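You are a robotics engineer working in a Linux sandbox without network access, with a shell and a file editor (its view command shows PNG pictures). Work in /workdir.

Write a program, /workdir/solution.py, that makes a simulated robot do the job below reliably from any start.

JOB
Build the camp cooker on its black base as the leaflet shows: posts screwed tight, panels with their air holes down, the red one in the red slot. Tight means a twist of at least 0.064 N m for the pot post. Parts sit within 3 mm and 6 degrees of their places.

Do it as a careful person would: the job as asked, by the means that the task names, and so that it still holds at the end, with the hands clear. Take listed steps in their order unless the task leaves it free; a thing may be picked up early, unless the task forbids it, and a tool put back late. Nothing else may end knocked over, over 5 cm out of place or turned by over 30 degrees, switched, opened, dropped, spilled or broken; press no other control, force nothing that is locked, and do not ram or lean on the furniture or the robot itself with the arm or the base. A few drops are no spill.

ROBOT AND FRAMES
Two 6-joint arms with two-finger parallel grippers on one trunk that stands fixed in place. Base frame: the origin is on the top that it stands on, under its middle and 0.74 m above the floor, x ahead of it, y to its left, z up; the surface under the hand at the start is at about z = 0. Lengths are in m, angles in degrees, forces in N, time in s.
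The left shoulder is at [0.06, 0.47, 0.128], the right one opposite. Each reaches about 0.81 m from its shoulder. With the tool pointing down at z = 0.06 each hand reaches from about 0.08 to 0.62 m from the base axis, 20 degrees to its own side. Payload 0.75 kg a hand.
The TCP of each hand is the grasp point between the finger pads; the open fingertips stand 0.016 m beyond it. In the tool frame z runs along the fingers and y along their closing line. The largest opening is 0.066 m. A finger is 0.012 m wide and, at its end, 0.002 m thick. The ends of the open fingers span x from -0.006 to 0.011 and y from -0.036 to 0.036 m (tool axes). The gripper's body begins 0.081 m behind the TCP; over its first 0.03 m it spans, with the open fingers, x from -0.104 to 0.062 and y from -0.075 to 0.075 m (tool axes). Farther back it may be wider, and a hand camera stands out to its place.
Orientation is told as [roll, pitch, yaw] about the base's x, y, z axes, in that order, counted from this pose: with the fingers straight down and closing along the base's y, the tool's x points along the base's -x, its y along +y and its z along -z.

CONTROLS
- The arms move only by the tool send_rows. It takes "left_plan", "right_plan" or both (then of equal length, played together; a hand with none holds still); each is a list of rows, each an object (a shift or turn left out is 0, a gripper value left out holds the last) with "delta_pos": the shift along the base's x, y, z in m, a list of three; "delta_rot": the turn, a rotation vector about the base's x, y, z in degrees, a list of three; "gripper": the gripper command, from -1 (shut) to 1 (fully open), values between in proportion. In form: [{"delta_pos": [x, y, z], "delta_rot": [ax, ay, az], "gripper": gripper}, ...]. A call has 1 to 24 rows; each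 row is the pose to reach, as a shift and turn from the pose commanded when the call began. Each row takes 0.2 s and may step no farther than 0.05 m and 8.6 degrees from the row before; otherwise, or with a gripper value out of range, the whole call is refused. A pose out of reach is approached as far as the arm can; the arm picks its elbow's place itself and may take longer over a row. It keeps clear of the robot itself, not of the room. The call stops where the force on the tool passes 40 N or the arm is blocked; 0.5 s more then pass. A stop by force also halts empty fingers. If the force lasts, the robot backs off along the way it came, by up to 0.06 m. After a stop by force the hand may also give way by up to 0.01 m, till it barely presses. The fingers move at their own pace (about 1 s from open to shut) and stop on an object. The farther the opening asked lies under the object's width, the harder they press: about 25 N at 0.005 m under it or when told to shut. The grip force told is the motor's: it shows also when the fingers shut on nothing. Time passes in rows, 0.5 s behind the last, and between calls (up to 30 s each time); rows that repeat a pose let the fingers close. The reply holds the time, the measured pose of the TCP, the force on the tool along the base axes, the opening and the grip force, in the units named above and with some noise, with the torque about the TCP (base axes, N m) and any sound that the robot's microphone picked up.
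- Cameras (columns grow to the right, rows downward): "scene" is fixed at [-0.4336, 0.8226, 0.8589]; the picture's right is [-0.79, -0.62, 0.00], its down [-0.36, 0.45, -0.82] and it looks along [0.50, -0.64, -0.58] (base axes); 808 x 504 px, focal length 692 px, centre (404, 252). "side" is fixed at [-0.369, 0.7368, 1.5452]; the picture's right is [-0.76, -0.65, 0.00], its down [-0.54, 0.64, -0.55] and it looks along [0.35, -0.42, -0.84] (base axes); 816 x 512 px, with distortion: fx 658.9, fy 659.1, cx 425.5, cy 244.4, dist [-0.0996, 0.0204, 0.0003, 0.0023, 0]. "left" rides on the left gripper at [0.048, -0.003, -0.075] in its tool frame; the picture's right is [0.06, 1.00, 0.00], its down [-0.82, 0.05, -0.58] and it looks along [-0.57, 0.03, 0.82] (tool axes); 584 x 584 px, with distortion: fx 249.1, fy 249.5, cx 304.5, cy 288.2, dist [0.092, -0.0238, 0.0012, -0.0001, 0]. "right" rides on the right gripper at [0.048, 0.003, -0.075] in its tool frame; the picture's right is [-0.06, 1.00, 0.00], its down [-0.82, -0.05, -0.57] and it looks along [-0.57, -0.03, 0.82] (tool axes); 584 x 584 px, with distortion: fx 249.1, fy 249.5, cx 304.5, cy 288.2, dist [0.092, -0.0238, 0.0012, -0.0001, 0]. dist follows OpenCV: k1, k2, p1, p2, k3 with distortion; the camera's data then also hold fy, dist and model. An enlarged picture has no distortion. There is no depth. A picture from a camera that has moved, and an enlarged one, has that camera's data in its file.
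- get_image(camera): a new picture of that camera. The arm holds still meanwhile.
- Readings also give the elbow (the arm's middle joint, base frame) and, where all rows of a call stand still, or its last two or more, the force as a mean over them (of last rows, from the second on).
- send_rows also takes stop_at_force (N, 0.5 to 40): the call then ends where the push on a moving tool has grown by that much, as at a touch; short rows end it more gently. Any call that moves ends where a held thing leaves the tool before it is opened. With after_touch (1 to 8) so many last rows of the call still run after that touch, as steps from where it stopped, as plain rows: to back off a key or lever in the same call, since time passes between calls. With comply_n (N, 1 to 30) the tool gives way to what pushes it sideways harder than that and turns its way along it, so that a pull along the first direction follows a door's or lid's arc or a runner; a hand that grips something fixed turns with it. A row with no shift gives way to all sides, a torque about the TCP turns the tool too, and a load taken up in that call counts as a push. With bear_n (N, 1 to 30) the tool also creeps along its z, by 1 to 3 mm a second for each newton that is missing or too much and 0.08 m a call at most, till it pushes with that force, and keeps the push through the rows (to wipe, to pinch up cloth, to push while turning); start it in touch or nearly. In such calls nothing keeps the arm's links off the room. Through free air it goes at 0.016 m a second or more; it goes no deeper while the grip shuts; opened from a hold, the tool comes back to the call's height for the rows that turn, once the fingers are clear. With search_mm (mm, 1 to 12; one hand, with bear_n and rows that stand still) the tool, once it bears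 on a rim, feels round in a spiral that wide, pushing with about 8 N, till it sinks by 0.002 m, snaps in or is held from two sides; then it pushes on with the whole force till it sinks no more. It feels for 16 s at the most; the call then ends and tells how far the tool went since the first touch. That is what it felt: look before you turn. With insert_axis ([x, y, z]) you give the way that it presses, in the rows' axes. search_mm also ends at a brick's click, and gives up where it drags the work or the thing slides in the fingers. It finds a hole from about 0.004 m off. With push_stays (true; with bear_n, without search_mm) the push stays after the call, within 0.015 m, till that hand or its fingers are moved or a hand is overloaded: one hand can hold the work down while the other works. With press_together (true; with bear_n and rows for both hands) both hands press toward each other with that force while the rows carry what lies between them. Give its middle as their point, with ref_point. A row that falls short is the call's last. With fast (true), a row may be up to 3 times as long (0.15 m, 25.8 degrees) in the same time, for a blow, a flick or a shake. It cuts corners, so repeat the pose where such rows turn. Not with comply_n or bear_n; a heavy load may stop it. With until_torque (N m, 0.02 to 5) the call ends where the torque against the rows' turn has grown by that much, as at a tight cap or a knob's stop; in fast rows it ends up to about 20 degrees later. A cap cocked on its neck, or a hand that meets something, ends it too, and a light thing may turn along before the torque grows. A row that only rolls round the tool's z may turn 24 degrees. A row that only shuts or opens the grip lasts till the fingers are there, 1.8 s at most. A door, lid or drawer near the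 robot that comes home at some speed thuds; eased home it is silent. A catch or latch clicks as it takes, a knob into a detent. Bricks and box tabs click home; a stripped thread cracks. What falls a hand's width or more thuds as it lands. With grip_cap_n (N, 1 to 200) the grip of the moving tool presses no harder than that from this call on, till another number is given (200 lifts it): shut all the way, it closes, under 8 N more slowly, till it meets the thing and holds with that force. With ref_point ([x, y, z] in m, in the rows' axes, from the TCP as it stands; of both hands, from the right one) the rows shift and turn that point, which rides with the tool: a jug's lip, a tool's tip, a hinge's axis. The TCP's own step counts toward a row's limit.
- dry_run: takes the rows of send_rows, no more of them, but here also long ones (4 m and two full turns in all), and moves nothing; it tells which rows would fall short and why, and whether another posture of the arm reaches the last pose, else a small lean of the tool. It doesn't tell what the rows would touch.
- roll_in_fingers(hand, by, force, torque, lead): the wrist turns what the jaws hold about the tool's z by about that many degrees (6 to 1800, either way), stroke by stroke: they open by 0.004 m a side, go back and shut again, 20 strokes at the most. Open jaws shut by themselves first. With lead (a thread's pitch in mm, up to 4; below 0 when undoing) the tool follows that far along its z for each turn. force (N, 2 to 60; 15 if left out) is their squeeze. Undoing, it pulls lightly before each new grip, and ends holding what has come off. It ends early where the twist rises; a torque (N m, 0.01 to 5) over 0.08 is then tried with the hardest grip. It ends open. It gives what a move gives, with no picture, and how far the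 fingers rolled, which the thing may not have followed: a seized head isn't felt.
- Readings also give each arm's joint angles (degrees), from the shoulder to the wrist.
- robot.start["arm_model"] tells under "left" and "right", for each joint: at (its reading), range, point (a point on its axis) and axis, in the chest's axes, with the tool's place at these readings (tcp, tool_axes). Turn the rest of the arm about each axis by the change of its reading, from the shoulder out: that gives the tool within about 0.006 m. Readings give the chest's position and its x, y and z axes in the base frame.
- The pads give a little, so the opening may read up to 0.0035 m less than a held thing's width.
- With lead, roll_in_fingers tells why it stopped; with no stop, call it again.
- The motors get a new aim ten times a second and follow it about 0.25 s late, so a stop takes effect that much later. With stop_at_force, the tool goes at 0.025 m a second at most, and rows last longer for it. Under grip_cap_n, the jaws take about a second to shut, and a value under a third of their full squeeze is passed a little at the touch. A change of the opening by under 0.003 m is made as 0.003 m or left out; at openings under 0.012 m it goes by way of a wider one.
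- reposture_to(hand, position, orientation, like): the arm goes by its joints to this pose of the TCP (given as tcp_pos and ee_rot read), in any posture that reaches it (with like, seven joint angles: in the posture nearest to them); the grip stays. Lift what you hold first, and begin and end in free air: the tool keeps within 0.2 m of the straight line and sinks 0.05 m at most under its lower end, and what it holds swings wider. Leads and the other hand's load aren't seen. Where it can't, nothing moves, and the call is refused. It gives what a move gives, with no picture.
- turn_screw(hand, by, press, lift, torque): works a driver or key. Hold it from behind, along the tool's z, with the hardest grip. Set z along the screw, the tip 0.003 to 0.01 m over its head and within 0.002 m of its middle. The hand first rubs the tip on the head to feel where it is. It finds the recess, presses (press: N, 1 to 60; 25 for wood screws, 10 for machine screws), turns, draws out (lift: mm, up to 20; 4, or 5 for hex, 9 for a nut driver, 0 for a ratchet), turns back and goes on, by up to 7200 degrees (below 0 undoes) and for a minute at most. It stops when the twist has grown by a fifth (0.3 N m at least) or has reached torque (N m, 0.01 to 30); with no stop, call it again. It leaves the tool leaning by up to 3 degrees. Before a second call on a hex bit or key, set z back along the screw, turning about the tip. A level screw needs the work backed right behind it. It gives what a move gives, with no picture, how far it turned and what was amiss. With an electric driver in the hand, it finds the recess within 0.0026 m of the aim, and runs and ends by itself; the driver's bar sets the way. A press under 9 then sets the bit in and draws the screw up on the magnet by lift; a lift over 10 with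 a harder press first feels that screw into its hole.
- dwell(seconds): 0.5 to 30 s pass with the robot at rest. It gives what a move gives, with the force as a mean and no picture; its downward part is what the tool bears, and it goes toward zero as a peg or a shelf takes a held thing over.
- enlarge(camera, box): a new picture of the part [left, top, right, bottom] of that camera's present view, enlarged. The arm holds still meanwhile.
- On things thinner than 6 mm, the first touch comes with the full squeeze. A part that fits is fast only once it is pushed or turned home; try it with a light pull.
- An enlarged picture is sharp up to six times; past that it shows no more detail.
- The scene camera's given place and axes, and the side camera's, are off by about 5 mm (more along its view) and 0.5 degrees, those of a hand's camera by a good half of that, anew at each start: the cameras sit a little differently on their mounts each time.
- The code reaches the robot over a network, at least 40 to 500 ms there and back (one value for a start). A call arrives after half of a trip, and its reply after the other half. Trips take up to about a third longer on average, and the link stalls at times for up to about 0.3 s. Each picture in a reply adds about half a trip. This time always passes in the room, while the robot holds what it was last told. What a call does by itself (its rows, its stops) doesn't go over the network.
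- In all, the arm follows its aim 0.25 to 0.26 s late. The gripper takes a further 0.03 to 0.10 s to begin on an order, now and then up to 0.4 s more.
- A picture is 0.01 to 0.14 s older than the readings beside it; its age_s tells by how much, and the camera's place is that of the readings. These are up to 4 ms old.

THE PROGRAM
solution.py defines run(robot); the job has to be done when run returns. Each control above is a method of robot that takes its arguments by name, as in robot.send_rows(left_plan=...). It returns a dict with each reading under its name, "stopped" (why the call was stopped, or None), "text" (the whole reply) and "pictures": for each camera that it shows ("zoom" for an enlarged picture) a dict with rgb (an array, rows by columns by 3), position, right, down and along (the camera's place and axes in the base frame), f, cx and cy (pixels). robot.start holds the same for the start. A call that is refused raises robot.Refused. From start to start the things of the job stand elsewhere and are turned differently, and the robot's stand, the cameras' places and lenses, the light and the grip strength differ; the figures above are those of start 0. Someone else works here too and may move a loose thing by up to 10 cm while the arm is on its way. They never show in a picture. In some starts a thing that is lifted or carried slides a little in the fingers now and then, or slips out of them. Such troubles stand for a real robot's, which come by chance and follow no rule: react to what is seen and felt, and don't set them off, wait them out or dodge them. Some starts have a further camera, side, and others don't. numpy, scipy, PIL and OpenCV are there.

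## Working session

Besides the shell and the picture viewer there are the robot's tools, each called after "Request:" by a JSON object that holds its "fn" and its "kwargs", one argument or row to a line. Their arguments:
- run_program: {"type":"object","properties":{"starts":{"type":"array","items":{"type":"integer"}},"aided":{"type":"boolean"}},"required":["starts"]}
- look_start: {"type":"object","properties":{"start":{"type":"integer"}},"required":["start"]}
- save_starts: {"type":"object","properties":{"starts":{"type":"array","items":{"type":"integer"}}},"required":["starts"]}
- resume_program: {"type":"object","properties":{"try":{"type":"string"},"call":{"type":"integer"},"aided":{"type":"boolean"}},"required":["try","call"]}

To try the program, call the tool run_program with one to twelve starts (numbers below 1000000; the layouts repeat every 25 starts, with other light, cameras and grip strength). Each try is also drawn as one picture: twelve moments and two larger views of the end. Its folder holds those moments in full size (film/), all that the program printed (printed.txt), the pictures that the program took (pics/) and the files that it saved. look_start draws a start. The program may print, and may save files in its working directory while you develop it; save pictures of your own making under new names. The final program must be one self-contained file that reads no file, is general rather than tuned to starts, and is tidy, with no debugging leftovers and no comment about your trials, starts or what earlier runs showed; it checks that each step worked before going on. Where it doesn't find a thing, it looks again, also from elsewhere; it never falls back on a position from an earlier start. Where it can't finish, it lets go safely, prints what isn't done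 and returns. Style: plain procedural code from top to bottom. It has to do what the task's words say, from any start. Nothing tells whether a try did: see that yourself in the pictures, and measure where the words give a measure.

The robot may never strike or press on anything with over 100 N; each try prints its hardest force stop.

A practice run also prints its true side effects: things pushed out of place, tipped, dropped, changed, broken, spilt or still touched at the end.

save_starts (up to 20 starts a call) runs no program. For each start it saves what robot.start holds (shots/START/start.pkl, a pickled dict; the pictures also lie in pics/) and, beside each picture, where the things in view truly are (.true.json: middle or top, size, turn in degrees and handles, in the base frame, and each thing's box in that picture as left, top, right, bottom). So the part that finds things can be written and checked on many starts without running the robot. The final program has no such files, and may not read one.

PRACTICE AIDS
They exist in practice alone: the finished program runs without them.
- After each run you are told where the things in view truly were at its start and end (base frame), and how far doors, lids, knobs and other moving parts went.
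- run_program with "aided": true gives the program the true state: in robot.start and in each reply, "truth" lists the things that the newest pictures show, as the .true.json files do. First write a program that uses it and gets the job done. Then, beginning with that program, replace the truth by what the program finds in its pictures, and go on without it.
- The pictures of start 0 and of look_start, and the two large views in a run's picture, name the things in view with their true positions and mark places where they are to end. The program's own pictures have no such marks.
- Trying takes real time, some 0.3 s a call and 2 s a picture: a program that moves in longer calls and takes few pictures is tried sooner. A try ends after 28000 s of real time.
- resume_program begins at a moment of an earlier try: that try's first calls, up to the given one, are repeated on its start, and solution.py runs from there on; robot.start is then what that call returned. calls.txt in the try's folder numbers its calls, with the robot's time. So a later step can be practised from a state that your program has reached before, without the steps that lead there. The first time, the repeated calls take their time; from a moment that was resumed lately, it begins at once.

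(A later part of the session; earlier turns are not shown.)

```bash
cd /workdir && cat src/60_move.py
```

```text
# ---------------------------------------------------------------- taking and putting


def sight_base(arm):
    """Notes where the base is now; it slides a little when it is worked on."""
    view = look(arm, base_outline(), margin=4)
    for span, tries, share, count in ((spread(4, 4, 0.5, 0, 0, 3), 800, 0.55, 25), (spread(40, 40, 0.5, 0, 0, 15), 15000, 0.75, 60)):
        guess = search_pose([view], BASE, cell.base, span, 2, tries)
        fit = fit_pose([view], BASE, guess, spread(2, 2, 1, 0.3, 0.3, 1), reaches=(5, 3, 2, 2))
        if fit.share > share and fit.count > count:
            cell.base = shift(*fit.pose[:3, 3]) @ spin(bearing(fit.pose[:3, 0]))
            return


def sight_standing(arm, thing, pose, off, views, least=0.55):
    """Adds a close view of a part that should stand within so many millimetres of the pose. Gives its pose, or None."""
    views.append(look(arm, apply(pose, thing.points), margin=25))
    pivot, doubt, prior = shift(z=thing.top), loose_doubt(thing), None
    if thing.turns != 2:
        yaw = {1: 18 + off, 3: 4 + 2 * off}.get(thing.turns, 0)
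        span = spread(off + 4, off + 4, 3 * len(views), 2 + off / 2, 2 + off / 2, yaw)
    elif len(views) > 1:
        span = spread(off + 3, off + 8, 7, 8, 10, 2 + off)
    else:
        pivot, span = shift(z=0.005), spread(3 + 1.5 * off, 1.5 * off, 0, 8, 0, 1 + off)
        doubt, prior = span + spread(0.3, 0.15), pose
    best = SimpleNamespace(pose=pose, share=0.0)

    def search(middle, scope, blur, tries):
        if best.share >= 0.8:
            return best
        guess = search_pose(views, thing, middle, scope, blur, tries, pivot)
        return max(best, fit_pose(views, thing, guess, doubt, (6, 4, 3, 2), prior, pivot), key=lambda fit: fit.share)
    for blur in (2, 3, 1.5):
        best = search(pose, span, blur, 6000)
    for blur in (3, 2) if thing.turns != 2 else ():
        best = search(pose, span * [1, 1, 3, 3, 3, 1], blur, 18000)
        best = search(best.pose, spread(2, 2, 4, 5, 5, 0) + span * [0, 0, 0, 0, 0, 0.25], blur / 2, 6000)
    if thing is POT and (handle_blues(views, best.pose) - 0.05).clip(-0.05, 0.05).sum() < 0:
        return None
    return best.pose if best.share > (least if prior is None else max(least, 0.66)) else None


def step_aside(arm, target):
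    """Moves the camera to see the target from another side."""
    ahead, now = bearing(target - arm.shoulder), bearing(-true_tool(arm)[:3, 0])
    heading = ahead - np.copysign(60 * DEG, wrap(now - ahead))
    carry(arm, aloft(arm, within_reach(arm, viewpoint(target, heading, 0.16, 10 * DEG), target)))


def check_grip(arm, thing):
    if cell.reading[arm.hand + "_finger_force"] < 3:
        take_reading(cell.robot.dwell(seconds=1.5))
    if not max(EMPTY, thing.width - 0.005) < arm.opening < thing.width + 0.003:
        raise Lost("the %s is not in the fingers" % thing.name)


def sight_held(arm, part):
    """Notes how the part sits in the fingers, where it may have slid; a panel slides only in its plane. Tells whether it showed."""
    thing = part.thing
    check_grip(arm, thing)
    view = look(arm, apply(pose_of(part), thing.points))
    pose, pivot = view.tool @ part.pose, inv(part.pose) @ shift(*PAD)
    play = spread(1, 0.4, 1, 0.3, 2, 0.5) if thing.turns == 2 else spread(1.5, 1, 1.5, 3, 3, 2)
    best = fit_pose([view], thing, pose, play, (5, 4, 3, 2), pivot=pivot)
    margin, good = (0.025, 0.96) if thing.turns == 2 else (0.08, 0.85)
    for k, scales in enumerate(([3, 2, 3, 1, 2, 1], [5, 2, 9, 2, 8, 2], [9, 2, 16, 4, 10, 2])):
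        if best.share < good - 0.05 * k:
            guess = search_pose([view], thing, pose, play * scales, 1.5, 5000 * 2 ** k, pivot)
            fit = fit_pose([view], thing, guess, play * scales, (4, 3, 2), pose, pivot)
            best = fit if fit.share > max(0.65 + 0.05 * k, best.share + margin) else best
    if best.share > 0.5:
        slip = untwist(inv(pose @ pivot) @ best.pose @ pivot) * ([1, 0, 1, 0, 1, 0] if thing.turns == 2 else 1)
        part.pose = shift(*PAD) @ twist(slip) @ inv(pivot)
    return best.share > 0.5


def hover(plan, thing, pose):
    """Brings the open hand over a part at this pose."""
    take_turn(plan.arm)
    set_opening(plan.arm, thing.clear)
    carry(plan.arm, shift(z=clear_of(thing, plan.grip)) @ pose @ plan.grip)


def half_way(pose, panel):
    """Where the fingers meet a leaning panel: stood up about its middle, but left as it is within its own plane."""
    middle = shift(z=0.55 * panel.top)
    return righted(pose @ middle, unit([0, 0, 1] - pose[2, 0] * pose[:3, 0])) @ inv(middle)


def grasp(plan, part):
    """Sights the part from close by, gets the fingers round it and shuts them."""
    arm, thing, pose = plan.arm, part.thing, plan.start
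    lift = shift(z=clear_of(thing, plan.grip))
    hover(plan, thing, pose)
    for _ in range(3):
        pose = sight_standing(arm, thing, pose, 4, [])
        if pose is None:
            raise Lost("the %s is not where it was" % thing.name)
        part.pose, part.carrier = pose, None
        goal = (half_way(pose, thing) if thing.turns == 2 else pose) @ plan.grip
        if norm(gap(true_tool(arm), goal)[:2]) < 0.005:
            break
        carry(arm, lift @ goal)
    blocked = not creep(arm, goal, learn=0.5) or (gap(goal, true_tool(arm))[2] > 0.0035 and arm.force[2] > 10)
    if not blocked:
        settle(arm, goal)
    if blocked or norm(apply(inv(true_tool(arm)) @ goal, PAD) - PAD) > 0.005:
        creep(arm, lift @ goal)
        raise Trouble("the fingers did not get round the %s" % thing.name)
    set_opening(arm, 0, grip_cap_n=thing.squeeze)
    part.plan, plan.start, plan.gripped = plan, part.pose, true_tool(arm)
    x, _, z = apply(inv(plan.gripped) @ goal, PAD) - PAD
    part.pose, part.carrier = shift(x, 0, z) @ inv(plan.grip), arm.hand
    check_grip(arm, thing)


def take(plan, part):
    """Grips the part and lifts it clear."""
    grasp(plan, part)
    creep(plan.arm, shift(z=0.03) @ plan.gripped, pace=0.008)
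    sight_held(plan.arm, part)


def off_seat(thing, pose, seat):
    """How far beside and above its seat a part is: a panel by its foot, a round part by its rim."""
    mark = [0, 0, 0.005 if thing.turns == 2 else thing.top]
    offset = apply(pose, mark) - apply(seat, mark)
    return norm(offset[:2]), offset[2]


def put(plan, part):
    """Sets the held part into its seat. Where it lands on a rim it is lifted and tried again, a little to one side."""
    arm, thing = plan.arm, part.thing

    def goal(z, aside=(0, 0)):
        return shift(*aside, z) @ cell.base @ plan.seat @ inv(part.pose)
    height, blocked = thing.entry + 0.005, 0
    carry(arm, goal(thing.entry + 0.016))
    for attempt in range(10):
        sight_base(arm)
        if not (sight_held(arm, part) or sight_held(arm, part)):
            raise Trouble("the %s does not show in the fingers" % thing.name)
        aside = 0.0007 * max(0, blocked - 1) ** 0.5 * spin(2.4 * blocked)[:2, 0]
        creep(arm, goal(height, aside), learn=0.6)
        settle(arm, goal(height, aside), part.pose[:3, 3], 1.3 * MM, 2)
        if thing.entry > 0.01 and height > thing.entry:
            creep(arm, goal(thing.entry - 0.007, aside), learn=0)
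        if off_seat(thing, pose_of(part), cell.base @ plan.seat)[1] < thing.entry - 0.002 or thing.entry < 0.01:
            creep(arm, goal(-0.002, aside), learn=0)
            short = off_seat(thing, pose_of(part), cell.base @ plan.seat)[1]
            if 1.2 * MM < short < 0.5 * thing.entry:
                creep(arm, goal(-0.002 - short, aside), learn=0)
        sight_held(arm, part)
        beside, above = off_seat(thing, pose_of(part), cell.base @ plan.seat)
        if above > max(0.0034, 0.3 * thing.entry) or beside > thing.slack + 0.002:
            blocked, height = blocked + 1, thing.entry + 0.005
        elif beside > thing.slack + 0.1 * MM * attempt:
            height = 0.005
        else:
            return
        creep(arm, goal(height + 0.003, aside), learn=0.6)
    raise Trouble("the %s did not go into its seat" % thing.name)


def release(plan, part):
    """Takes the push off, opens the fingers and draws them away."""
    arm, thing = plan.arm, part.thing
    creep(arm, shift(z=0.001) @ true_tool(arm), learn=0)
    here = true_tool(arm)
    part.pose, part.carrier = inv(cell.base) @ pose_of(part), "base"
    set_opening(arm, min(WIDEST, thing.width + 0.012))
    creep(arm, shift(z=clear_of(thing, plan.grip)) @ here, pace=0.008)


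def slide(plan, part):
    """Slides a part back into its seat without lifting it."""
    grasp(plan, part)
    goal = cell.base @ plan.seat @ inv(part.pose)
    creep(plan.arm, goal, learn=0.5)
    settle(plan.arm, goal, part.pose[:3, 3], 0.8 * MM)
    release(plan, part)


def sits_well(part, seat):
    """Whether the part is in its seat; a panel may still lean there."""
    thing = part.thing
    beside, above = off_seat(thing, part.pose, seat)
    turned = abs(wrap(bearing(part.pose[:3, 0]) - bearing(seat[:3, 0]), 2 * np.pi / thing.turns)) * (thing.turns < 6)
    upright = tilt_of(part.pose) < (8 if thing.turns == 2 else 5) * DEG
    return beside < min(thing.leeway + 0.2 * MM * part.tries, 2.7 * MM) and abs(above) < 2.3 * MM and turned < 3.5 * DEG and upright


def is_seated(arm, part, seat):
    """Sights the part on the base and tells whether it sits as it should; in doubt it looks from a second side too."""
    thing, views, top = part.thing, [], shift(z=part.thing.top)
    expected = seat if thing.turns == 2 else righted(inv(cell.base) @ pose_of(part) @ top) @ inv(top)
    for off in (0, 6):
        if views:
            step_aside(arm, apply(cell.base @ expected, [0, 0, thing.top]))
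        sight_base(arm)
        pose = sight_standing(arm, thing, cell.base @ expected, off, views)
        if pose is not None:
            part.pose, part.carrier = inv(cell.base) @ pose, "base"
            if sits_well(part, seat):
                return True
    if pose is None:
        raise Lost("the %s does not show in its seat" % thing.name)
    return False


def stands_firm(part, seat, within):
    """Whether a panel is upright in its slot; a tall one only stays so if it also sits there corner to corner."""
    lean = apply(inv(seat) @ part.pose, [0, 0, part.thing.top])[1]
    askew = abs(wrap(bearing(part.pose[:3, 0]) - bearing(seat[:3, 0]), np.pi))
    return abs(lean) < within and (askew > 0.3 * DEG or part.thing is RED_PANEL)


def wedge(part, seat):
    """Stands a panel upright: it is loose in its slot, so its top is pinched a little askew and let go till it stays."""
    thing = part.thing
    plan = plan_wedge(part, seat)
    arm, top = plan.arm, [0, 0, thing.top]
    take_turn(arm)
    set_opening(arm, thing.clear)
    astride = shift(*(apply(part.pose, top) - apply(seat, top)) / 2) @ plan.seat @ plan.grip
    carry(arm, shift(z=0.025) @ cell.base @ astride)
    sight_base(arm)
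    creep(arm, cell.base @ astride, learn=0.5)
    against = np.zeros(3)
    for attempt in range(14):
        settle(arm, cell.base @ shift(*against) @ plan.seat @ plan.grip, PAD, 0.9 * MM, 4)
        set_opening(arm, 0, grip_cap_n=thing.squeeze)
        set_opening(arm, thing.clear)
        sight_base(arm)
        pose = sight_standing(arm, thing, cell.base @ seat, 0, [])
        if pose is None:
            break
        part.pose = inv(cell.base) @ pose
        if stands_firm(part, seat, min(1.4 + 0.2 * attempt, 2.8) * MM):
            break
        against = np.clip(against + 0.5 * MM * unit(apply(seat, top) - apply(part.pose, top)) * [1, 1, 0], -3 * MM, 3 * MM)
    creep(arm, shift(z=0.03) @ true_tool(arm), pace=0.008)
    return arm


def stand_panel(part, seat):
    """Sees to it that a panel in its slot stands upright. Tells whether it does."""
    for _ in range(3):
        if not stands_firm(part, seat, 2.8 * MM) and not is_seated(wedge(part, seat), part, seat):
            return False
    return stands_firm(part, seat, 2.8 * MM)


# ---------------------------------------------------------------- screwing

STROKE = 310 * DEG


def screwing_grip(arm, part, roll):
    """The hand upright on the post, its wrist rolled so far clockwise from the middle."""
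    spot = np.r_[apply(cell.base, part.seat[:3, 3])[:2], cell.base[2, 3] + PLATE + 0.058]
    joints = posture(arm, hand_pose(spot, bearing(spot - arm.shoulder)) @ shift(*-PAD), elbow=16)
    if joints is None:
        raise Trouble("the %s hand cannot reach the post" % arm.hand)
    return hand_pose(spot, bearing(spot - arm.shoulder)) @ spin(roll - joints[5] * arm.clockwise) @ shift(*-PAD)


def roll_to(arm, part, roll, step=22 * DEG, **options):
    """Rolls the hand round the post. Tells whether it got there."""
    first, path = arm.joints[5] * arm.clockwise, [arm.joints]
    for angle in np.linspace(first, roll, int(abs(roll - first) / step) + 2)[1:]:
        path.append(solve_joints(arm, screwing_grip(arm, part, angle), path[-1]))
    return send_path(arm, path[1:], 0.5 * ("until_torque" not in options), fast=step > 8 * DEG, **options)


def grip_post(arm, part, roll):
    """Opens, rolls back and takes the post anew in the middle of the pads."""
    set_opening(arm, 0.03)
    roll_to(arm, part, roll)
    sight_base(arm)
    settle(arm, screwing_grip(arm, part, roll), PAD, 1.5 * MM, 2)
    set_opening(arm, 0, grip_cap_n=POST.squeeze)
    check_grip(arm, POST)


def over_post(arm, part, roll):
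    grip = screwing_grip(arm, part, roll)
    return within_reach(arm, shift(z=0.048) @ grip, apply(shift(z=0.048) @ grip, PAD), elbow=24)


def screw(part):
    """Screws a post that stands on its stud down, stroke by stroke, till the fingers slip on it."""
    spot = pose_of(part)[:3, 3]
    arm = min(cell.arms, key=lambda arm: norm(arm.shoulder + arm.unknowns[:3] - spot))
    take_turn(arm)
    set_opening(arm, 0.03)
    carry(arm, over_post(arm, part, 0))
    if not (is_seated(arm, part, part.seat) or sits_well(part, shift(z=-THREAD) @ part.seat)):
        raise Trouble("the post does not stand on its stud")
    carry(arm, over_post(arm, part, 0))
    creep(arm, screwing_grip(arm, part, 0))
    tight = False
    for _ in range(12):
        grip_post(arm, part, -STROKE / 2)
        if roll_to(arm, part, STROKE / 2, until_torque=0.08):
            continue
        grip_post(arm, part, -25 * DEG)
        roll_to(arm, part, 25 * DEG, 5 * DEG, until_torque=0.25)
        tight = cell.reading[arm.hand + "_moment"][2] > 0.09 and arm.opening > POST.width - 0.0015
        if tight:
            break
    set_opening(arm, 0.03)
    creep(arm, over_post(arm, part, arm.joints[5] * arm.clockwise), pace=0.008)
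    part.pose = shift(z=-THREAD) @ part.seat
    if not (tight and is_seated(arm, part, shift(z=-THREAD) @ part.seat)):
        raise Trouble("the post did not get tight")
```

```bash
cd /workdir && cat src/00_head.py src/10_geom.py src/20_arm.py src/parts.py
```

```text
"""Builds the camp cooker with two soft arms, guided by the hand cameras."""
import itertools
from types import SimpleNamespace

import cv2
import numpy as np
from numpy.linalg import inv, norm
from scipy.spatial import ConvexHull
from scipy.spatial.transform import Rotation

MM = 0.001
DEG = np.pi / 180
FINGERS_DOWN = np.diag([-1.0, 1.0, -1.0])
JOINTS = [0, 1, 3, 4, 5, 6]
WIDEST = 0.066
EMPTY = 0.00025
TIP = 0.0166
PAD = np.array([0.003, 0, 0.010])
CAMERA = np.array([0.048, 0, -0.075])
BODY = np.array(list(itertools.product(np.linspace(-0.104, 0.08, 8), np.linspace(-0.075, 0.075, 6), (-0.081, -0.14))))
MAT = 0.009
TRUNK = 0.05

cell = SimpleNamespace()
dice = np.random.default_rng(0)


class Trouble(Exception):
    """A step did not work."""


class Lost(Trouble):
    """A part is not where it was: somebody has moved it, or it has slipped out of the fingers."""


# ---------------------------------------------------------------- geometry


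def turn(vector):
    """Rotation matrix of a rotation vector."""
    return cv2.Rodrigues(np.array(vector, float))[0]


def frame(rotation=None, origin=(0, 0, 0)):
    pose = np.eye(4)
    pose[:3, 3] = origin
    if rotation is not None:
        pose[:3, :3] = rotation
    return pose


def shift(x=0.0, y=0.0, z=0.0):
    return frame(origin=(x, y, z))


def spin(angle):
    """A turn about z."""
    return frame(turn([0, 0, angle]))


def twist(six):
    return frame(turn(six[3:]), six[:3])


def untwist(pose):
    return np.r_[pose[:3, 3], Rotation.from_matrix(pose[:3, :3]).as_rotvec()]


def gap(pose, goal):
    """Shift and turn, about the world's axes, that lead from pose to goal."""
    return np.r_[goal[:3, 3] - pose[:3, 3], Rotation.from_matrix(goal[:3, :3] @ pose[:3, :3].T).as_rotvec()]


def apply(pose, points):
    return np.asarray(points) @ pose[:3, :3].T + pose[:3, 3]


def unit(vector):
    return vector / (norm(vector, axis=-1, keepdims=True) + 1e-12)


def wrap(angle, period=2 * np.pi):
    return (angle + period / 2) % period - period / 2


def bearing(vector):
    return np.arctan2(vector[1], vector[0])


def tilt_of(pose):
    return np.arccos(np.clip(pose[2, 2], -1, 1))


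def spread(*values):
    """Six standard deviations from millimetres and degrees, given as (shift, turn) or all six."""
    values = np.repeat(values, 6 // len(values))
    return values * [MM, MM, MM, DEG, DEG, DEG]


def righted(pose, axis=(0, 0, 1)):
    """The pose turned the shortest way, about its origin, so that its z lies along the axis."""
    cross = np.cross(pose[:3, 2], axis)
    angle = np.arctan2(norm(cross), pose[:3, 2] @ axis)
    return frame(turn(unit(cross) * angle) @ pose[:3, :3], pose[:3, 3])


def hand_pose(point, heading, lean=0.0, bank=0.0):
    """Fingers down, the camera looking toward the heading; lean swings the fingertips that way."""
    return frame(turn([0, 0, heading]) @ turn([0, -lean, 0]) @ turn([bank, 0, 0]) @ FINGERS_DOWN, point)


def jacobian(function, x):
    value = function(x)
    return value, np.array([(function(x + 1e-5 * e) - value) / 1e-5 for e in np.eye(len(x))]).T


# ---------------------------------------------------------------- the arms

# Unknowns of an arm: its stand (6), joint zeros (6), sag under weight (6), camera mount (6).
UNKNOWN_SPREAD = np.r_[spread(4, 4, 4, 0.8, 0.8, 1.0), np.array([1.5, 1, 1, 3, 3, 4]) * DEG,
                       np.array([0.001, 0.15, 0.25, 0.8, 0.8, 0.001]) * DEG, spread(3, 0.25)]
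# How far a motor's aim has to lead its joint before the joint moves.
STICTION = np.array([0.25, 0.62, 0.3, 0.05, 0.03, 0.2]) * DEG
# How far a joint hangs behind its motor's aim for each newton metre of weight.
DROOP = np.array([0, 0.18, 0.13, 0.8, 0.8, 0]) * DEG


def reported_tool(reading, hand):
    rotation = Rotation.from_euler("xyz", reading[hand + "_ee_rot"], degrees=True).as_matrix()
    return frame(rotation @ FINGERS_DOWN, reading[hand + "_tcp_pos"])


def reported_camera(picture):
    axes = Rotation.from_matrix(np.c_[picture["right"], picture["down"], picture["along"]])
    return frame(axes.as_matrix(), picture["position"])


def new_arm(start, hand):
    model = start["arm_model"][hand]
    chest = np.array(start["chest position"])
    tool_axes = Rotation.from_matrix(np.array(model["tool_axes"]).T).as_matrix()
    arm = SimpleNamespace(
        hand=hand, zero=np.radians(model["at"])[JOINTS], limits=np.radians(model["range"])[JOINTS],
        points=np.array(model["point"])[JOINTS] + chest, axes=unit(np.array(model["axis"])[JOINTS]),
        tool_at_zero=frame(tool_axes, model["tcp"] + chest), unknowns=np.zeros(24), sightings=[],
        doubt=UNKNOWN_SPREAD.copy(), squares=0.05 * np.eye(6), products=np.zeros((6, 2)), mount_seen=None,
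        mount=inv(reported_tool(start, hand)) @ reported_camera(start["pictures"][hand]))
    arm.shoulder, arm.clockwise = arm.points[1], np.sign(arm.axes[5] @ tool_axes[:, 2])
    arm.joints, arm.lead, arm.bias = arm.zero.copy(), np.zeros(6), np.zeros(6)
    level = frame(FINGERS_DOWN, chain(arm, aim_for(arm, arm.joints))[0][:3, 3])
    arm.aim = solve_joints(arm, level, arm.joints, nominal=True)
    return arm


def chain(arm, joints):
    """Nominal tool pose, with every joint's axis and a point on it."""
    pose, axes, points = np.eye(4), [], []
    for axis, point, angle in zip(arm.axes, arm.points, joints - arm.zero):
        axes.append(pose[:3, :3] @ axis)
        points.append(apply(pose, point))
        rotation = turn(axis * angle)
        pose = pose @ frame(rotation, point - rotation @ point)
    return pose @ arm.tool_at_zero, np.array(axes), np.array(points)


def motion_matrix(arm, joints, point=None):
    """Shift of a point riding on the tool, and the tool's turn, per turn of each joint."""
    pose, axes, points = chain(arm, joints)
    return np.r_[np.cross(axes, (pose[:3, 3] if point is None else point) - points).T, axes.T]


def weight_torques(arm, joints):
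    pose, axes, points = chain(arm, joints)
    links = [(1, 8.0, (points[1] + points[2]) / 2), (2, 7.0, (points[2] + points[4]) / 2),
             (5, 9.0, apply(pose, [0, 0, -0.12]))]
    torques = np.zeros(6)
    for last, weight, centre in links:
        lever = centre - points
        torques[:last + 1] += (weight * (axes[:, 1] * lever[:, 0] - axes[:, 0] * lever[:, 1]))[:last + 1]
    return torques


def true_tool(arm, joints=None, unknowns=None, torques=None):
    """Where the tool really is at these motor angles."""
    joints = arm.joints if joints is None else joints
    unknowns = arm.unknowns if unknowns is None else unknowns
    torques = weight_torques(arm, joints) if torques is None else torques
    stand = shift(*arm.shoulder) @ twist(unknowns[:6]) @ shift(*-arm.shoulder)
    return stand @ chain(arm, joints + unknowns[6:12] + unknowns[12:18] * torques)[0]


def true_mount(arm, unknowns=None):
    return twist((arm.unknowns if unknowns is None else unknowns)[18:]) @ arm.mount


def solve_joints(arm, goal, joints, nominal=False):
    """Motor angles that bring the tool to the goal, or None."""
    joints = np.array(joints, float)
    for _ in range(30):
        error = gap(chain(arm, joints)[0] if nominal else true_tool(arm, joints), goal)
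        if np.abs(error).max() < 1e-5:
            return joints
        step = np.linalg.solve(motion_matrix(arm, joints), error)
        joints += step * min(1.0, 0.4 / np.abs(step).max())
    return None


def shoulder_room(arm, tool):
    """How far the gripper's body is from the arm's own shoulder and its pedestal."""
    offsets = apply(tool, BODY) - arm.shoulder
    return np.hypot(norm(offsets[:, :2], axis=1), np.maximum(offsets[:, 2], 0)).min()


def has_room(arm, joints, elbow):
    """Whether the joints are clear of their stops, the elbow bent by so many degrees and not swung far out, and the hand free."""
    low, high = arm.limits.T + np.array([[5, 45, elbow - 2, 5, 4, 6], [-5, -4, -15 - elbow / 2, -5, -4, -6]]) * DEG
    if joints is None or np.any(joints < low) or np.any(joints > high):
        return False
    tool, _, points = chain(arm, joints)
    return abs(points[2, 1]) < abs(arm.shoulder[1]) + 0.115 and shoulder_room(arm, tool) > 0.055 + elbow * MM


def posture(arm, goal, elbow=19):
    """Motor angles for the goal, or None."""
    outward = bearing(goal[:3, 3] - goal[:3, 2] * 0.2 - arm.shoulder)
    guess = np.array([0, 20, 65, 0, 95, 0]) * DEG
    guess[0] = arm.zero[0] + arm.axes[0, 2] * wrap(outward - bearing(arm.points[4] - arm.shoulder))
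    pose, axes, _ = chain(arm, guess)
    guess[5] = wrap(gap(pose, righted(goal, pose[:3, 2]))[3:] @ axes[5])
    joints = solve_joints(arm, goal, guess)
    if joints is not None:
        joints[5] = wrap(joints[5])
    return joints if has_room(arm, joints, elbow) else None


def take_reading(reading):
    """Notes a reply; the joints are taken from their own readings and the tool's pose together."""
    cell.reading = reading
    for arm in cell.arms:
        rough = np.radians(reading[arm.hand + "_joint angles"])[JOINTS]
        weights = 1 / spread(0.07, 0.04)
        error = gap(chain(arm, rough)[0], reported_tool(reading, arm.hand))
        slopes = np.r_[weights[:, None] * motion_matrix(arm, rough), np.eye(6) / (0.06 * DEG)]
        arm.joints = rough + np.linalg.lstsq(slopes, np.r_[weights * error, np.zeros(6)], rcond=None)[0]
        arm.opening = reading[arm.hand + "_gripper_width"]
        arm.force = np.array(reading[arm.hand + "_contact_force"])


def aim_for(arm, joints):
    """What the motors have to be told for the joints to rest at these angles."""
    return joints - DROOP * weight_torques(arm, joints) + arm.lead + arm.bias


def send_path(arm, path, learn=1.0, **options):
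    """Takes the joints along the path, leading each motor by its friction. Tells whether all rows ran."""
    aims, previous = [], arm.joints
    for joints in path:
        arm.lead = np.clip(arm.lead + STICTION * (joints - previous) / (0.04 * DEG), -STICTION, STICTION)
        aims.append(aim_for(arm, joints))
        previous = joints
    for first in range(0, len(aims), 24):
        origin, batch = chain(arm, arm.aim)[0], aims[first:first + 24]
        steps = [gap(origin, chain(arm, aim)[0]) for aim in batch]
        rows = [{"delta_pos": s[:3].tolist(), "delta_rot": np.degrees(s[3:]).tolist()} for s in steps]
        reading = cell.robot.send_rows(**{arm.hand + "_plan": rows}, **options)
        take_reading(reading)
        arm.aim = batch[-1]
        if reading["stopped"]:
            resume_aim(arm, reading)
            return False
    arm.bias = arm.bias + learn * (path[-1] - arm.joints)
    return True


def resume_aim(arm, reading):
    """Works out where a stopped call has left the motors' aim."""
    if "measured" in reading["stopped"]:
        arm.lead, arm.bias = STICTION * [0, 1, -1, 0, 0, 0], np.zeros(6)
    arm.aim = aim_for(arm, arm.joints)
    if "left the tool" in reading["stopped"]:
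        raise Lost("a part slipped out of the %s hand" % arm.hand)


def straight_path(arm, start, goal, pace):
    """Motor angles along as straight a line of the tool as the arm allows, eased at both ends."""
    poses = [chain(arm, start + (goal - start) * t)[0] for t in np.linspace(0, 1, 5)]
    length, swing = sum(norm(gap(a, b).reshape(2, 3), axis=1) for a, b in zip(poses, poses[1:]))
    count = int(1.6 * max(length / pace, swing / (7 * DEG))) + 2
    shares = 0.5 - 0.5 * np.cos(np.pi * np.arange(1, count + 1) / count)
    curved = start + (goal - start) * shares[:, None]
    for straightness in (1, 0.6, 0.3):
        path = []
        for t, joints in zip(shares, curved):
            pose = chain(arm, joints)[0]
            pose[:3, 3] += straightness * (poses[0][:3, 3] * (1 - t) + poses[-1][:3, 3] * t - pose[:3, 3])
            path.append(solve_joints(arm, pose, joints, nominal=True))
        if all(has_room(arm, joints, 16) for joints in path):
            return path
    return list(curved)


def travel(arm, *goals, pace=0.04):
    """Moves through the poses in free air, to within some millimetres."""
    path = [arm.joints]
    for goal in goals:
        joints = posture(arm, goal)
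        if joints is None:
            raise Trouble("the %s hand cannot reach %s" % (arm.hand, goal[:3, 3].round(3)))
        path += straight_path(arm, path[-1], joints, pace)
    if not send_path(arm, path[1:]):
        raise Trouble("the %s hand was stopped on its way" % arm.hand)


def settle(arm, goal, point=PAD, within=1.2 * MM, tries=3):
    """Nudges the tool onto the goal in free air; a point riding on it counts most. The wrist does the finest part."""
    weights = np.array([1, 1, 0.5, 0.06, 0.06, 0.04])
    for _ in range(tries):
        error = gap(true_tool(arm) @ shift(*point), goal @ shift(*point))
        if not within < norm(weights * error) < 0.015:
            break
        motion = motion_matrix(arm, arm.joints, apply(chain(arm, arm.joints)[0], point))
        step = np.linalg.solve(motion, error)
        free = np.abs(step) > np.array([0.08, 0.12, 0.12, 0, 0, 0]) * DEG
        step[~free] = 0
        step[free] = np.linalg.lstsq(weights[:, None] * motion[:, free], weights * error, rcond=None)[0]
        send_path(arm, [arm.joints + step * share for share in (0.6, 1)], np.array([1, 1, 1, 0.6, 0.5, 0.8]) * free)


def creep(arm, goal, learn=1.0, pace=0.005, **options):
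    """A slow, straight move near things. Tells whether it ran to its end."""
    joints = solve_joints(arm, goal, arm.joints)
    if not has_room(arm, joints, 14):
        raise Trouble("the %s hand cannot reach %s" % (arm.hand, goal[:3, 3].round(3)))
    return send_path(arm, straight_path(arm, arm.joints, joints, pace), learn, **options)


def set_opening(arm, width, **options):
    """Opens or shuts the fingers and waits for them."""
    row = {"gripper": float(np.clip(2 * width / WIDEST - 1, -1, 1))}
    take_reading(cell.robot.send_rows(**{arm.hand + "_plan": [row, row, row]}, **options))



def lathe(name, circles, profile, cones, handle=()):
    """A round part from its marked circles (radius, z, samples), its cross-section and the cones that show an outline, in mm."""
    edges = [circle(r * MM, z * MM, count) for r, z, count in circles]
    return shape(name, edges, profile, cones, handle=handle)


def ring_shape():
    edges, tabs = [circle(0.056, 0.0038, 60), circle(0.028, 0.0038, 40)], []
    for k in range(3):
        edges.append(circle(0.0037, 0.0038, 14, spin(k * 120 * DEG)[:2, 0] * STUD_RADIUS))
        tab = [line((x, -0.01, 0.022), (x, 0.01, 0.022), 6) for x in (0.0505, 0.0531)]
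        tab += [line((x, y, 0.005), (x, y, 0.021), 4) for x in (0.0505, 0.0531) for y in (-0.01, 0.01)]
        place = spin((60 + k * 120) * DEG)
        edges.append(moved(place, np.concatenate(tab)))
        tabs.append(apply(place, [(x, y, z) for x in (0.0506, 0.053) for y in (-0.0099, 0.0099) for z in (0, 0.0219)]))
    return shape("ring", edges, [(28.1, 3.7), (55.9, 3.7)], hulls=tabs)


def panel_shape(name, height):
    """A panel in its xz plane. Seen edge-on it is placed by the short edges across its corners, so these weigh much."""
    outline = np.array([(-38, 0, 0), (-38, 0, height - 5), (-33, 0, height), (33, 0, height), (38, 0, height - 5), (38, 0, 0)]) * MM
    half = np.array([0, MM, 0])
    edges = [line(a + side * half, b + side * half, count)
             for a, b, count in zip(outline, outline[1:], (8, 2, 14, 2, 8)) for side in (1, -1)]
    edges += [line(corner - 0.6 * half, corner + 0.6 * half, 8) for corner in outline]
    core = (outline - [0, 0, height * MM / 2]) * 0.997 + [0, 0, height * MM / 2]
    return shape(name, edges, hulls=[np.r_[core - 0.9 * half, core + 0.9 * half]])


POST = lathe("post", [(7.45, 0, 19), (7.45, 11, 19), (7.27, 70, 19), (1.8, 83, 13)],
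             [(0, 0), (7.35, 0), (7.35, 69.5), (7.17, 69.9), (2.9, 69.9), (2.9, 80), (1.7, 82.9), (0, 82.9)],
             [((7.45, 0), (7.45, 69.5)), ((3, 70), (3, 80))])
PAN = lathe("pan", [(33.6, 2.4, 45), (33.6, 16, 45), (32.3, 16, 44), (32.3, 2.4, 44)],
            [(0, 2.3), (33.5, 2.3), (33.5, 15.9), (32.4, 15.9), (32.4, 2.3)], [((33.6, 2.4), (33.6, 16))])
STOVE = lathe("stove", [(29.2, 5.5, 41), (29.2, 25.3, 41), (23.5, 43.8, 35), (19.1, 39, 31)],
              [(0, 0), (25, 0), (29.1, 5.5), (29.1, 25.3), (28, 31), (22, 41), (22.5, 43.5), (21.9, 43.5), (19.4, 38.9), (0, 38.9)],
              [((29.2, 5.5), (29.2, 25.3))])
COVER = lathe("cover", [(18.5, 1.9, 30), (6, 1.9, 18), (5.35, 17, 17)],
              [(0, 0), (18.4, 0), (18.4, 1.8), (5.9, 1.8), (5.9, 16), (0, 16)], [((6, 1.9), (6, 16))])
RING = ring_shape()
TALL_PANEL = panel_shape("tall panel", 85)
RED_PANEL = panel_shape("red panel", 45)
POT = lathe("pot", [(40.9, 2, 52), (41, 70, 53), (39.74, 70, 51)],
            [(0, 1.9), (40.8, 1.9), (40.9, 69.9), (39.84, 69.9), (39.84, 1.9)], [((40.9, 2), (41, 70))],
            [(-43, 0, 59), (-55.5, 0, 59), (-62.7, 0, 56.8), (-65.8, 0, 51.5), (-65.8, 0, 28.5), (-62.7, 0, 23.2),
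             (-55.5, 0, 21), (-43, 0, 21)])
LID = lathe("lid", [(42.9, 10, 100), (7.6, 13.5, 18), (8.75, 29.8, 20)],
            [(0, 0), (38, 0), (38, 8), (42.8, 8), (42.8, 9.9), (7.5, 13.4), (8.65, 29.7), (0, 29.7)], [((7.6, 13.5), (8.75, 29.8))])
```

```bash
cd /workdir && cat src/50_plan.py src/55_find.py
```

```text
# ---------------------------------------------------------------- grips


def pinch(point, heading=0.0, lean=0.0):
    """The tool's pose that has the middle of its pads on the point (millimetres, degrees)."""
    return hand_pose(np.array(point) * MM, heading * DEG, lean * DEG) @ shift(*-PAD)


def handling(thing, turns, grips, footprint, width, clear, entry, slack=4.0, leeway=2.5, squeeze=200):
    """How a kind of part is handled; lengths are in millimetres.

    turns: in how many turns about its axis it looks the same. grips: (tool pose, cost) in its frame.
    footprint: upright bars (end, end, radius, top) that enclose it. width, clear: the opening that holds it and the one
    that passes round it. entry: how far above its seat it first meets it. slack: how far beside its seat it may be let go.
    leeway: how far beside its seat it may stay.
    """
    vars(thing).update(turns=turns, grips=grips, width=width * MM, clear=clear * MM, entry=entry * MM, slack=slack * MM,
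                       leeway=leeway * MM, squeeze=squeeze, top=footprint[0][3] * MM,
                       height=max(bar[3] for bar in footprint) * MM,
                       footprint=[(np.r_[a, top] * MM, np.r_[b, top] * MM, r * MM) for a, b, r, top in footprint])


def disc(radius, top):
    return (0, 0), (0, 0), radius, top


def leaning(z, leans, offsets=(0,)):
    return [(pinch((x, 0, z), 0, lean), 0.06 * abs(lean) + 0.1 * abs(x)) for lean in leans for x in offsets]


def wall_grips(radius, z, azimuths, leans):
    return [(spin(azimuth * DEG) @ pinch((radius, 0, z), heading, lean), 0.08 * abs(lean))
            for azimuth in azimuths for heading in (90, -90) for lean in leans]


def facing_handle(grips):
    """Makes a grip on the pot the dearer the farther it has the camera from the handle, by which the pot's turn is seen."""
    return [(grip, cost + 40 * norm((apply(grip, CAMERA) - POT.handle[1])[:2])) for grip, cost in grips]


TABS = [(*apply(spin(k * DEG), [(52, -9, 0), (52, 9, 0)])[:, :2], 1.5, 22) for k in (60, 180, 300)]
POT_BARS = [disc(41, 70), ((-41, 0), (-66, 0), 3, 62)]
handling(POST, 24, leaning(56, (0, 10, 16, 22, 30)), [disc(7.5, 70), disc(3, 83)], width=14.5, clear=36, entry=5.5)
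handling(PAN, 72, wall_grips(33, 11.5, [0], (-5, 0, 5)), [disc(34, 16)], width=1.3, clear=18, entry=4.5, slack=2.2)
handling(STOVE, 24, leaning(23, (-18, -12, 0, 12, 18)), [disc(29.5, 44)], width=58, clear=66, entry=14, slack=1.4,
         leeway=1.5, squeeze=12)
handling(COVER, 24, leaning(11, (0, 10, 20)), [disc(18.5, 2), disc(6, 17)], width=12, clear=26, entry=5, slack=1.8, leeway=2.1)
handling(RING, 3, wall_grips(51.8, 13.5, [60], (-12, 0, 12)), [disc(56, 4)] + TABS, width=2.6, clear=18, entry=13.5)
handling(TALL_PANEL, 2, leaning(77, (0, 10, 20, 30)), [((-37, 0), (37, 0), 1.2, 85)], width=2, clear=22, entry=12)
handling(RED_PANEL, 2, leaning(40, (0, 10, 20, 30), (0, -10, -20)), [((-37, 0), (37, 0), 1.2, 45)], width=2, clear=18, entry=8)
handling(POT, 1, facing_handle(wall_grips(40.3, 58, range(-120, 121, 30), (-12, 0, 12))), POT_BARS, width=1.5, clear=20,
         entry=19, slack=1.2, leeway=1.5)
handling(LID, 24, leaning(23, (-25, 0, 15, 20, 25, 35)), [disc(43, 12), disc(9, 30)], width=17, clear=36, entry=8, slack=1.6, leeway=1.9)
POT_BY_HANDLE = SimpleNamespace(**vars(POT))
handling(POT_BY_HANDLE, 1, leaning(55, (10, 20, 30), [-60]), POT_BARS, width=5.6, clear=24, entry=0)
BASE.footprint = [(np.array([0, 0, 0.011]), np.array([0, 0, 0.011]), 0.1)] + [
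    (*apply(spin(k * 60 * DEG), [(SLOT_RADIUS, -0.037, 0.022), (SLOT_RADIUS, 0.037, 0.022)]), 0.006) for k in range(6)]


def hand_points(opening):
    """Points all over the fingers, the gripper's body and its camera, in the tool's frame."""
    levels = np.array([(16.6, -1.5, 9, 2), (0, -7, 12, 8), (-20, -15, 17, 19), (-40, -23, 22, 27), (-48, -26, 30, 28),
                       (-60, -29, 33, 29)]) * MM
    points = []
    for z in np.linspace(levels[-1, 0], levels[0, 0], 14):
        low, high, thick = (np.interp(-z, -levels[:, 0], levels[:, k]) for k in (1, 2, 3))
        points += [(x, side * (opening / 2 + y), z) for x in np.linspace(low, high, 7) for y in np.linspace(0, thick, 4)
                   for side in (1, -1)]
    camera = [CAMERA + (x, y, 0.003) for x in (-0.015, 0, 0.015) for y in (-0.018, 0, 0.018)]
    return np.r_[points, BODY, camera]


def obstacles(but=None):
    """The upright bars that enclose the known parts, the held one and this one left out."""
    placed = [(part.thing, pose_of(part)) for part in cell.parts
              if part is not but and part.pose is not None and part.carrier in (None, "base")]
    placed.append((BASE, cell.base))
    return [(apply(pose, a), apply(pose, b), r) for thing, pose in placed for a, b, r in thing.footprint]


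def clearances(points, bars):
    """How near the points come to the robot's trunk and to each bar."""
    rooms = [norm(points[:, :2], axis=1).min() - TRUNK]
    for a, b, radius in bars:
        along, offsets = (b - a)[:2], points[:, :2] - a[:2]
        offsets = offsets - np.clip(offsets @ along / (along @ along + 1e-12), 0, 1)[:, None] * along
        rooms.append(np.maximum(np.hypot(*offsets.T) - radius, points[:, 2] - max(a[2], b[2])).min())
    return np.array(rooms)


def awkwardness(arm, tool, points, bars):
    """A cost of working at this pose: a stretched or folded arm, little room, a grip that has just failed, a far-turned wrist."""
    wrist = apply(tool, [0, 0, -0.2]) + [0, 0, 0.035] - arm.shoulder
    stretch = max(0.0, norm(wrist) - 0.572) / 0.01 + max(0.0, 0.24 - norm(wrist), 0.14 - shoulder_room(arm, tool)) / 0.02
    if stretch > 3.5:
        return np.inf
    crowding = np.exp(np.minimum(-clearances(apply(tool, points), bars) / 0.004, 4)).sum()
    repeats = sum(np.exp(-norm(gap(tool, snag) / spread(30, 35)) ** 2) for snag in cell.snags)
    return stretch ** 2 + 12 * crowding + 4 * repeats + abs(wrap(bearing(-tool[:3, 0]) - bearing(wrist))) / np.pi


def clear_of(thing, grip):
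    """How far above the grip the fingertips are clear of the part."""
    return max(0.03, thing.height + 0.014 - apply(grip, [0, 0, TIP])[2])


def best_turn(arm, thing, pose, grip, points, bars):
    """Among the turns in which the thing looks the same, the pose that suits the grip best, and its cost."""
    bars = [bar for bar in bars if norm((bar[0] - pose[:3, 3])[:2]) < 0.16 + bar[2]]
    poses = [pose @ spin(2 * np.pi * k / thing.turns) for k in range(thing.turns)]
    costs = [awkwardness(arm, option @ grip, points, bars) for option in poses]
    lifts = np.eye(4), shift(z=clear_of(thing, grip) + 0.005)
    for k in np.argsort(costs)[:12]:
        if costs[k] < np.inf and all(posture(arm, lift @ poses[k] @ grip) is not None for lift in lifts):
            return poses[k], costs[k]
    return pose, np.inf


def mat_behind(part):
    """Where a part lies on the bare top, the raised mat may begin right behind it."""
    x, y, z = pose_of(part)[:3, 3]
    middle = np.array([x + 0.6 * part.thing.footprint[0][2] + 1.0, y, MAT])
    return [(middle, middle, 1.0)] if z < MAT / 2 else []


def plan_move(part, seat):
    """The arm and grip that take the part from where it is to the seat (base frame), or None."""
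    thing, bars, plans = part.thing, obstacles(but=part), []
    taking, leaving = hand_points(thing.clear), hand_points(min(thing.width + 0.008, WIDEST))
    for arm in cell.arms:
        for grip, cost in thing.grips:
            start, first = best_turn(arm, thing, pose_of(part), grip, taking, bars + mat_behind(part))
            if first < np.inf:
                end, second = best_turn(arm, thing, cell.base @ seat, grip, leaving, bars)
                plans.append(SimpleNamespace(arm=arm, grip=grip, start=start, seat=inv(cell.base) @ end, cost=cost + first + second))
    return min((plan for plan in plans if plan.cost < np.inf), key=lambda plan: plan.cost, default=None)


def plan_wedge(part, seat):
    """The arm and the grip, by the fingertips and a little askew, for the top of a panel that stands in its slot."""
    bars, points, plans = obstacles(but=part), hand_points(part.thing.clear), []
    for lean, bank, x in itertools.product(range(-30, 31, 10), range(-16, 17, 8), (0, -20)):
        grip = hand_pose((x * MM, 0, part.thing.top - 0.002), 6 * DEG, lean * DEG, bank * DEG) @ shift(*-PAD)
        for arm in cell.arms:
            pose, cost = best_turn(arm, part.thing, cell.base @ seat, grip, points, bars)
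            cost += 0.06 * abs(lean) + 0.4 * abs(bank) + 0.1 * abs(x)
            plans.append(SimpleNamespace(arm=arm, grip=grip, start=pose, seat=inv(cell.base) @ pose, cost=cost))
    if min(plan.cost for plan in plans) == np.inf:
        raise Trouble("no hand can reach the %s in its slot" % part.thing.name)
    return min(plans, key=lambda plan: plan.cost)


def aloft(arm, tool):
    """The pose raised till the hand and what it holds pass over everything."""
    points = [apply(part.pose, part.thing.points * [1, 1, 0]) for part in cell.parts if part.carrier == arm.hand]
    points = apply(tool, np.concatenate(points + [[(0, 0, TIP)]]))
    lowest = points[points[:, 2].argmin()]
    tops = [max(a[2], b[2]) for a, b, _ in obstacles()] if cell.base is not None else []
    rise = max(0.0, max(tops + [MAT + TALL_PANEL.height]) + 0.02 - lowest[2])
    raised = shift(z=rise) @ tool
    return raised if posture(arm, raised) is not None else within_reach(arm, raised, lowest + [0, 0, rise], elbow=22)


def carry(arm, goal):
    """Goes up, across and down to the goal."""
    here = true_tool(arm)
    if norm(gap(here, goal)[:2]) < 0.015 and norm(gap(here, goal)[3:]) < 20 * DEG:
        return travel(arm, goal)
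    stops = [stop for stop, end in ((aloft(arm, here), here), (aloft(arm, goal), goal)) if stop[2, 3] > end[2, 3] + 0.003]
    travel(arm, *stops, goal)


def park(arm):
    side = np.sign(arm.shoulder[1])
    carry(arm, hand_pose((0.30, 0.36 * side, 0.22), -side * 30 * DEG))


def take_turn(arm):
    """Gets the other arm out of this one's way."""
    for other in cell.arms:
        if other is not arm and true_tool(other)[1, 3] * np.sign(other.shoulder[1]) < 0.3:
            park(other)


# ---------------------------------------------------------------- finding the parts

BENCH = (0.08, 0.5), (-0.47, 0.52)
RACK_PITCH = 0.045


def panel_sketch(panel, bright, half):
    """A panel from afar: its top edge shines as a broad stripe."""
    edges = [line((-0.033, side * half, panel.top), (0.033, side * half, panel.top), 20, -side * bright) for side in (1, -1)]
    edges += [line((x, 0, 0.014), (x, 0, panel.top - 0.005), 10) for x in (-0.038, 0.038)]
    return shape(panel.name, edges)


SKETCHES = {"tall panel": panel_sketch(TALL_PANEL, 1, 0.003), "red panel": panel_sketch(RED_PANEL, 0, 0.002)}


def nearest_views(views, point, count):
    """The views that have the point in their picture, the nearest first."""
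    views = [view for view in views if in_picture(view, pixels(view, apply(inv(view.camera), point)), -30)]
    return sorted(views, key=lambda view: norm(view.camera[:3, 3] - point))[:count]


def scan(views, thing, centre, reach):
    """Upright poses within reach of the centre at which the views show edges like the thing's, the best first."""
    sketch, side, found = SKETCHES.get(thing.name, thing), 0.048, []
    grid = np.array([(x, y, 0) for x in np.arange(0, side, 0.004) for y in np.arange(0, side, 0.004)])
    for corner in [(x, y, MAT) for x in np.arange(*BENCH[0], side) for y in np.arange(*BENCH[1], side)]:
        middle = corner + grid.mean(0)
        near = nearest_views(views, middle, 4) if norm((middle - centre)[:2]) < reach else []
        for yaw in np.arange(0, 180, 10) * DEG if thing.turns == 2 else [0.0]:
            poses, merit = np.tile(spin(yaw), (len(grid), 1, 1)), np.zeros(len(grid))
            poses[:, :3, 3] = corner + grid
            for view in near:
                edges = own_edges(sketch, apply(spin(-yaw), view.camera[:3, 3] - middle))
                merit += np.maximum(agreement(view, poses, edges[::len(edges) // 40 + 1], 1.6), 0) ** 2
            found += [(merit[k], poses[k]) for k in np.argsort(-merit)[:4] if merit[k] > 0]
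    return [pose for _, pose in sorted(found, key=lambda entry: -entry[0])]


def likeness(views, thing, pose):
    """How well the views bear the pose out, from 0 to 1."""
    if thing.turns == 2:
        top_edge = apply(pose, line((-0.03, 0, thing.top - 0.002), (0.03, 0, thing.top - 0.002), 15)[:, :3])
        if (max(redness(view, top_edge) for view in views) > 0.4) != (thing is RED_PANEL):
            return 0.0
    shown = [(view, showing(view, thing, pose)) for view in views]
    total = sum(len(edges) * agreement(view, pose[None], edges, 0.8)[0] for view, edges in shown if len(edges))
    return total / (sum(len(edges) for _, edges in shown) + 15)


def examine(views, thing, pose, racked=False):
    """Works a rough pose out fully. Gives its likeness, which counts more for a panel in line with the others, and the pose."""
    views, pivot = nearest_views(views, pose[:3, 3], 3), shift(z=thing.top)
    if not views:
        return 0.0, pose
    if thing.turns == 2:
        span = spread(2, 11, 3, 7, 1, 1.5) if racked else spread(18, 5, 3, 7, 2, 7)
    else:
        span = spread(7, 7, 9, *[7 if thing.top > 0.04 else 16] * 2, 0)
    pose = search_pose(views, thing, pose, span, 1.3, 3000, pivot)
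    turned = [pose @ spin(yaw) for yaw in np.arange(0, 360 / thing.turns, 3) * DEG]
    if thing.name == "pot":
        pose = max(turned, key=lambda option: handle_blues(views, option).clip(0).sum())
    elif thing is RING:
        pose = max(turned, key=lambda option: likeness(views, thing, option))
    pose = fit_pose(views, thing, pose, loose_doubt(thing), (3, 2, 2), pivot=pivot).pose
    merit = likeness(views, thing, pose) * (1.5 if racked else 1)
    if apply(pose, thing.points)[:, 2].min() < -0.007 or (thing.turns == 2 and tilt_of(pose) > 13 * DEG):
        merit /= 2
    return merit, upright_under(apply(pose, [0, 0, thing.top]), pose) if thing.turns == 2 else pose


def upright_under(point, pose):
    return shift(point[0], point[1], MAT) @ spin(bearing(pose[:3, 0]))


def loose_doubt(thing):
    return spread(4, 4, 3, 4, 4, 4 if thing.turns < 6 else 0.01)


def is_free(thing, pose):
    """Whether a thing at this pose would stand clear of the base and of the parts already known."""
    a, b, radius = thing.footprint[0]
    return clearances(apply(pose, np.linspace(a, b, 5)) * [1, 1, 0], obstacles()).min() > max(radius - 0.012, 0.008)


def beside_panels():
    """Where a panel would stand in the racks next to those of the loose panels that are known."""
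    loose = [part.pose for part in cell.parts if part.thing.turns == 2 and part.pose is not None and part.carrier is None]
    return [pose @ shift(y=side * RACK_PITCH) for pose in loose for side in (1, -1)]


def find(views, thing, last=None):
    """Gives poses to the missing parts of one kind, as far as the views show them; with a last pose, only round that."""
    missing = [part for part in cell.parts if part.thing is thing and part.pose is None]
    if not missing:
        return
    centre, reach = (np.zeros(3), 1.0) if last is None else (last[:3, 3], 0.17)
    rough, examined = scan(views, thing, centre, reach), {}
    for part in missing:
        chosen = []
        for pose in rough:
            if len(chosen) < 6 and all(norm((pose - other)[:2, 3]) > 0.025 for other in chosen) and is_free(thing, pose):
                chosen.append(pose)
        racks = beside_panels() + ([] if last is None else [upright_under(centre, last)])
        racks = [pose for pose in racks if thing.turns == 2 and norm((pose[:3, 3] - centre)[:2]) < reach]
        for k, pose in enumerate(racks + chosen):
            if pose.tobytes() not in examined and is_free(thing, pose):
                examined[pose.tobytes()] = examine(views, thing, pose, k < len(racks))
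        merit, pose = max((entry for entry in examined.values() if is_free(thing, entry[1])),
                          key=lambda entry: entry[0], default=(0, None))
        if merit < {"post": 0.3, "tall panel": 0.3, "red panel": 0.18}.get(thing.name, 0.38):
            return
        part.pose, part.carrier = pose, None


def look_down(arm, spot, swing=0.0):
    """A wide picture of the mat round the spot."""
    target = np.r_[spot[:2], MAT]
    carry(arm, within_reach(arm, viewpoint(target, bearing(target - arm.shoulder) + swing, 0.32, -10 * DEG), target))
    return look(arm)


def survey(arm, swing=0.0):
    """Pictures of this arm's half of the mat."""
    side = np.sign(arm.shoulder[1])
    take_turn(arm)
    set_opening(arm, WIDEST)
    return [look_down(arm, (x, y * side), swing) for x, y in ((0.2, 0.08), (0.36, 0.15), (0.36, 0.34), (0.19, 0.34))]


def look_for(part, last=None):
    """Looks for a part round the place where it was last, then all over the mat from new sides."""
    part.pose, part.carrier = None, None
    if last is not None:
        spot = last[:3, 3]
        arm = min(cell.arms, key=lambda arm: norm(arm.shoulder - spot))
        take_turn(arm)
        set_opening(arm, WIDEST)
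        find([look_down(arm, spot, swing * DEG) for swing in (-40, 0, 40)], part.thing, last)
    for swing in (25, -25):
        if part.pose is None:
            find([view for arm in cell.arms for view in survey(arm, swing * DEG)], part.thing)
    if part.pose is None:
        raise Trouble("the %s was not found" % part.thing.name)
```

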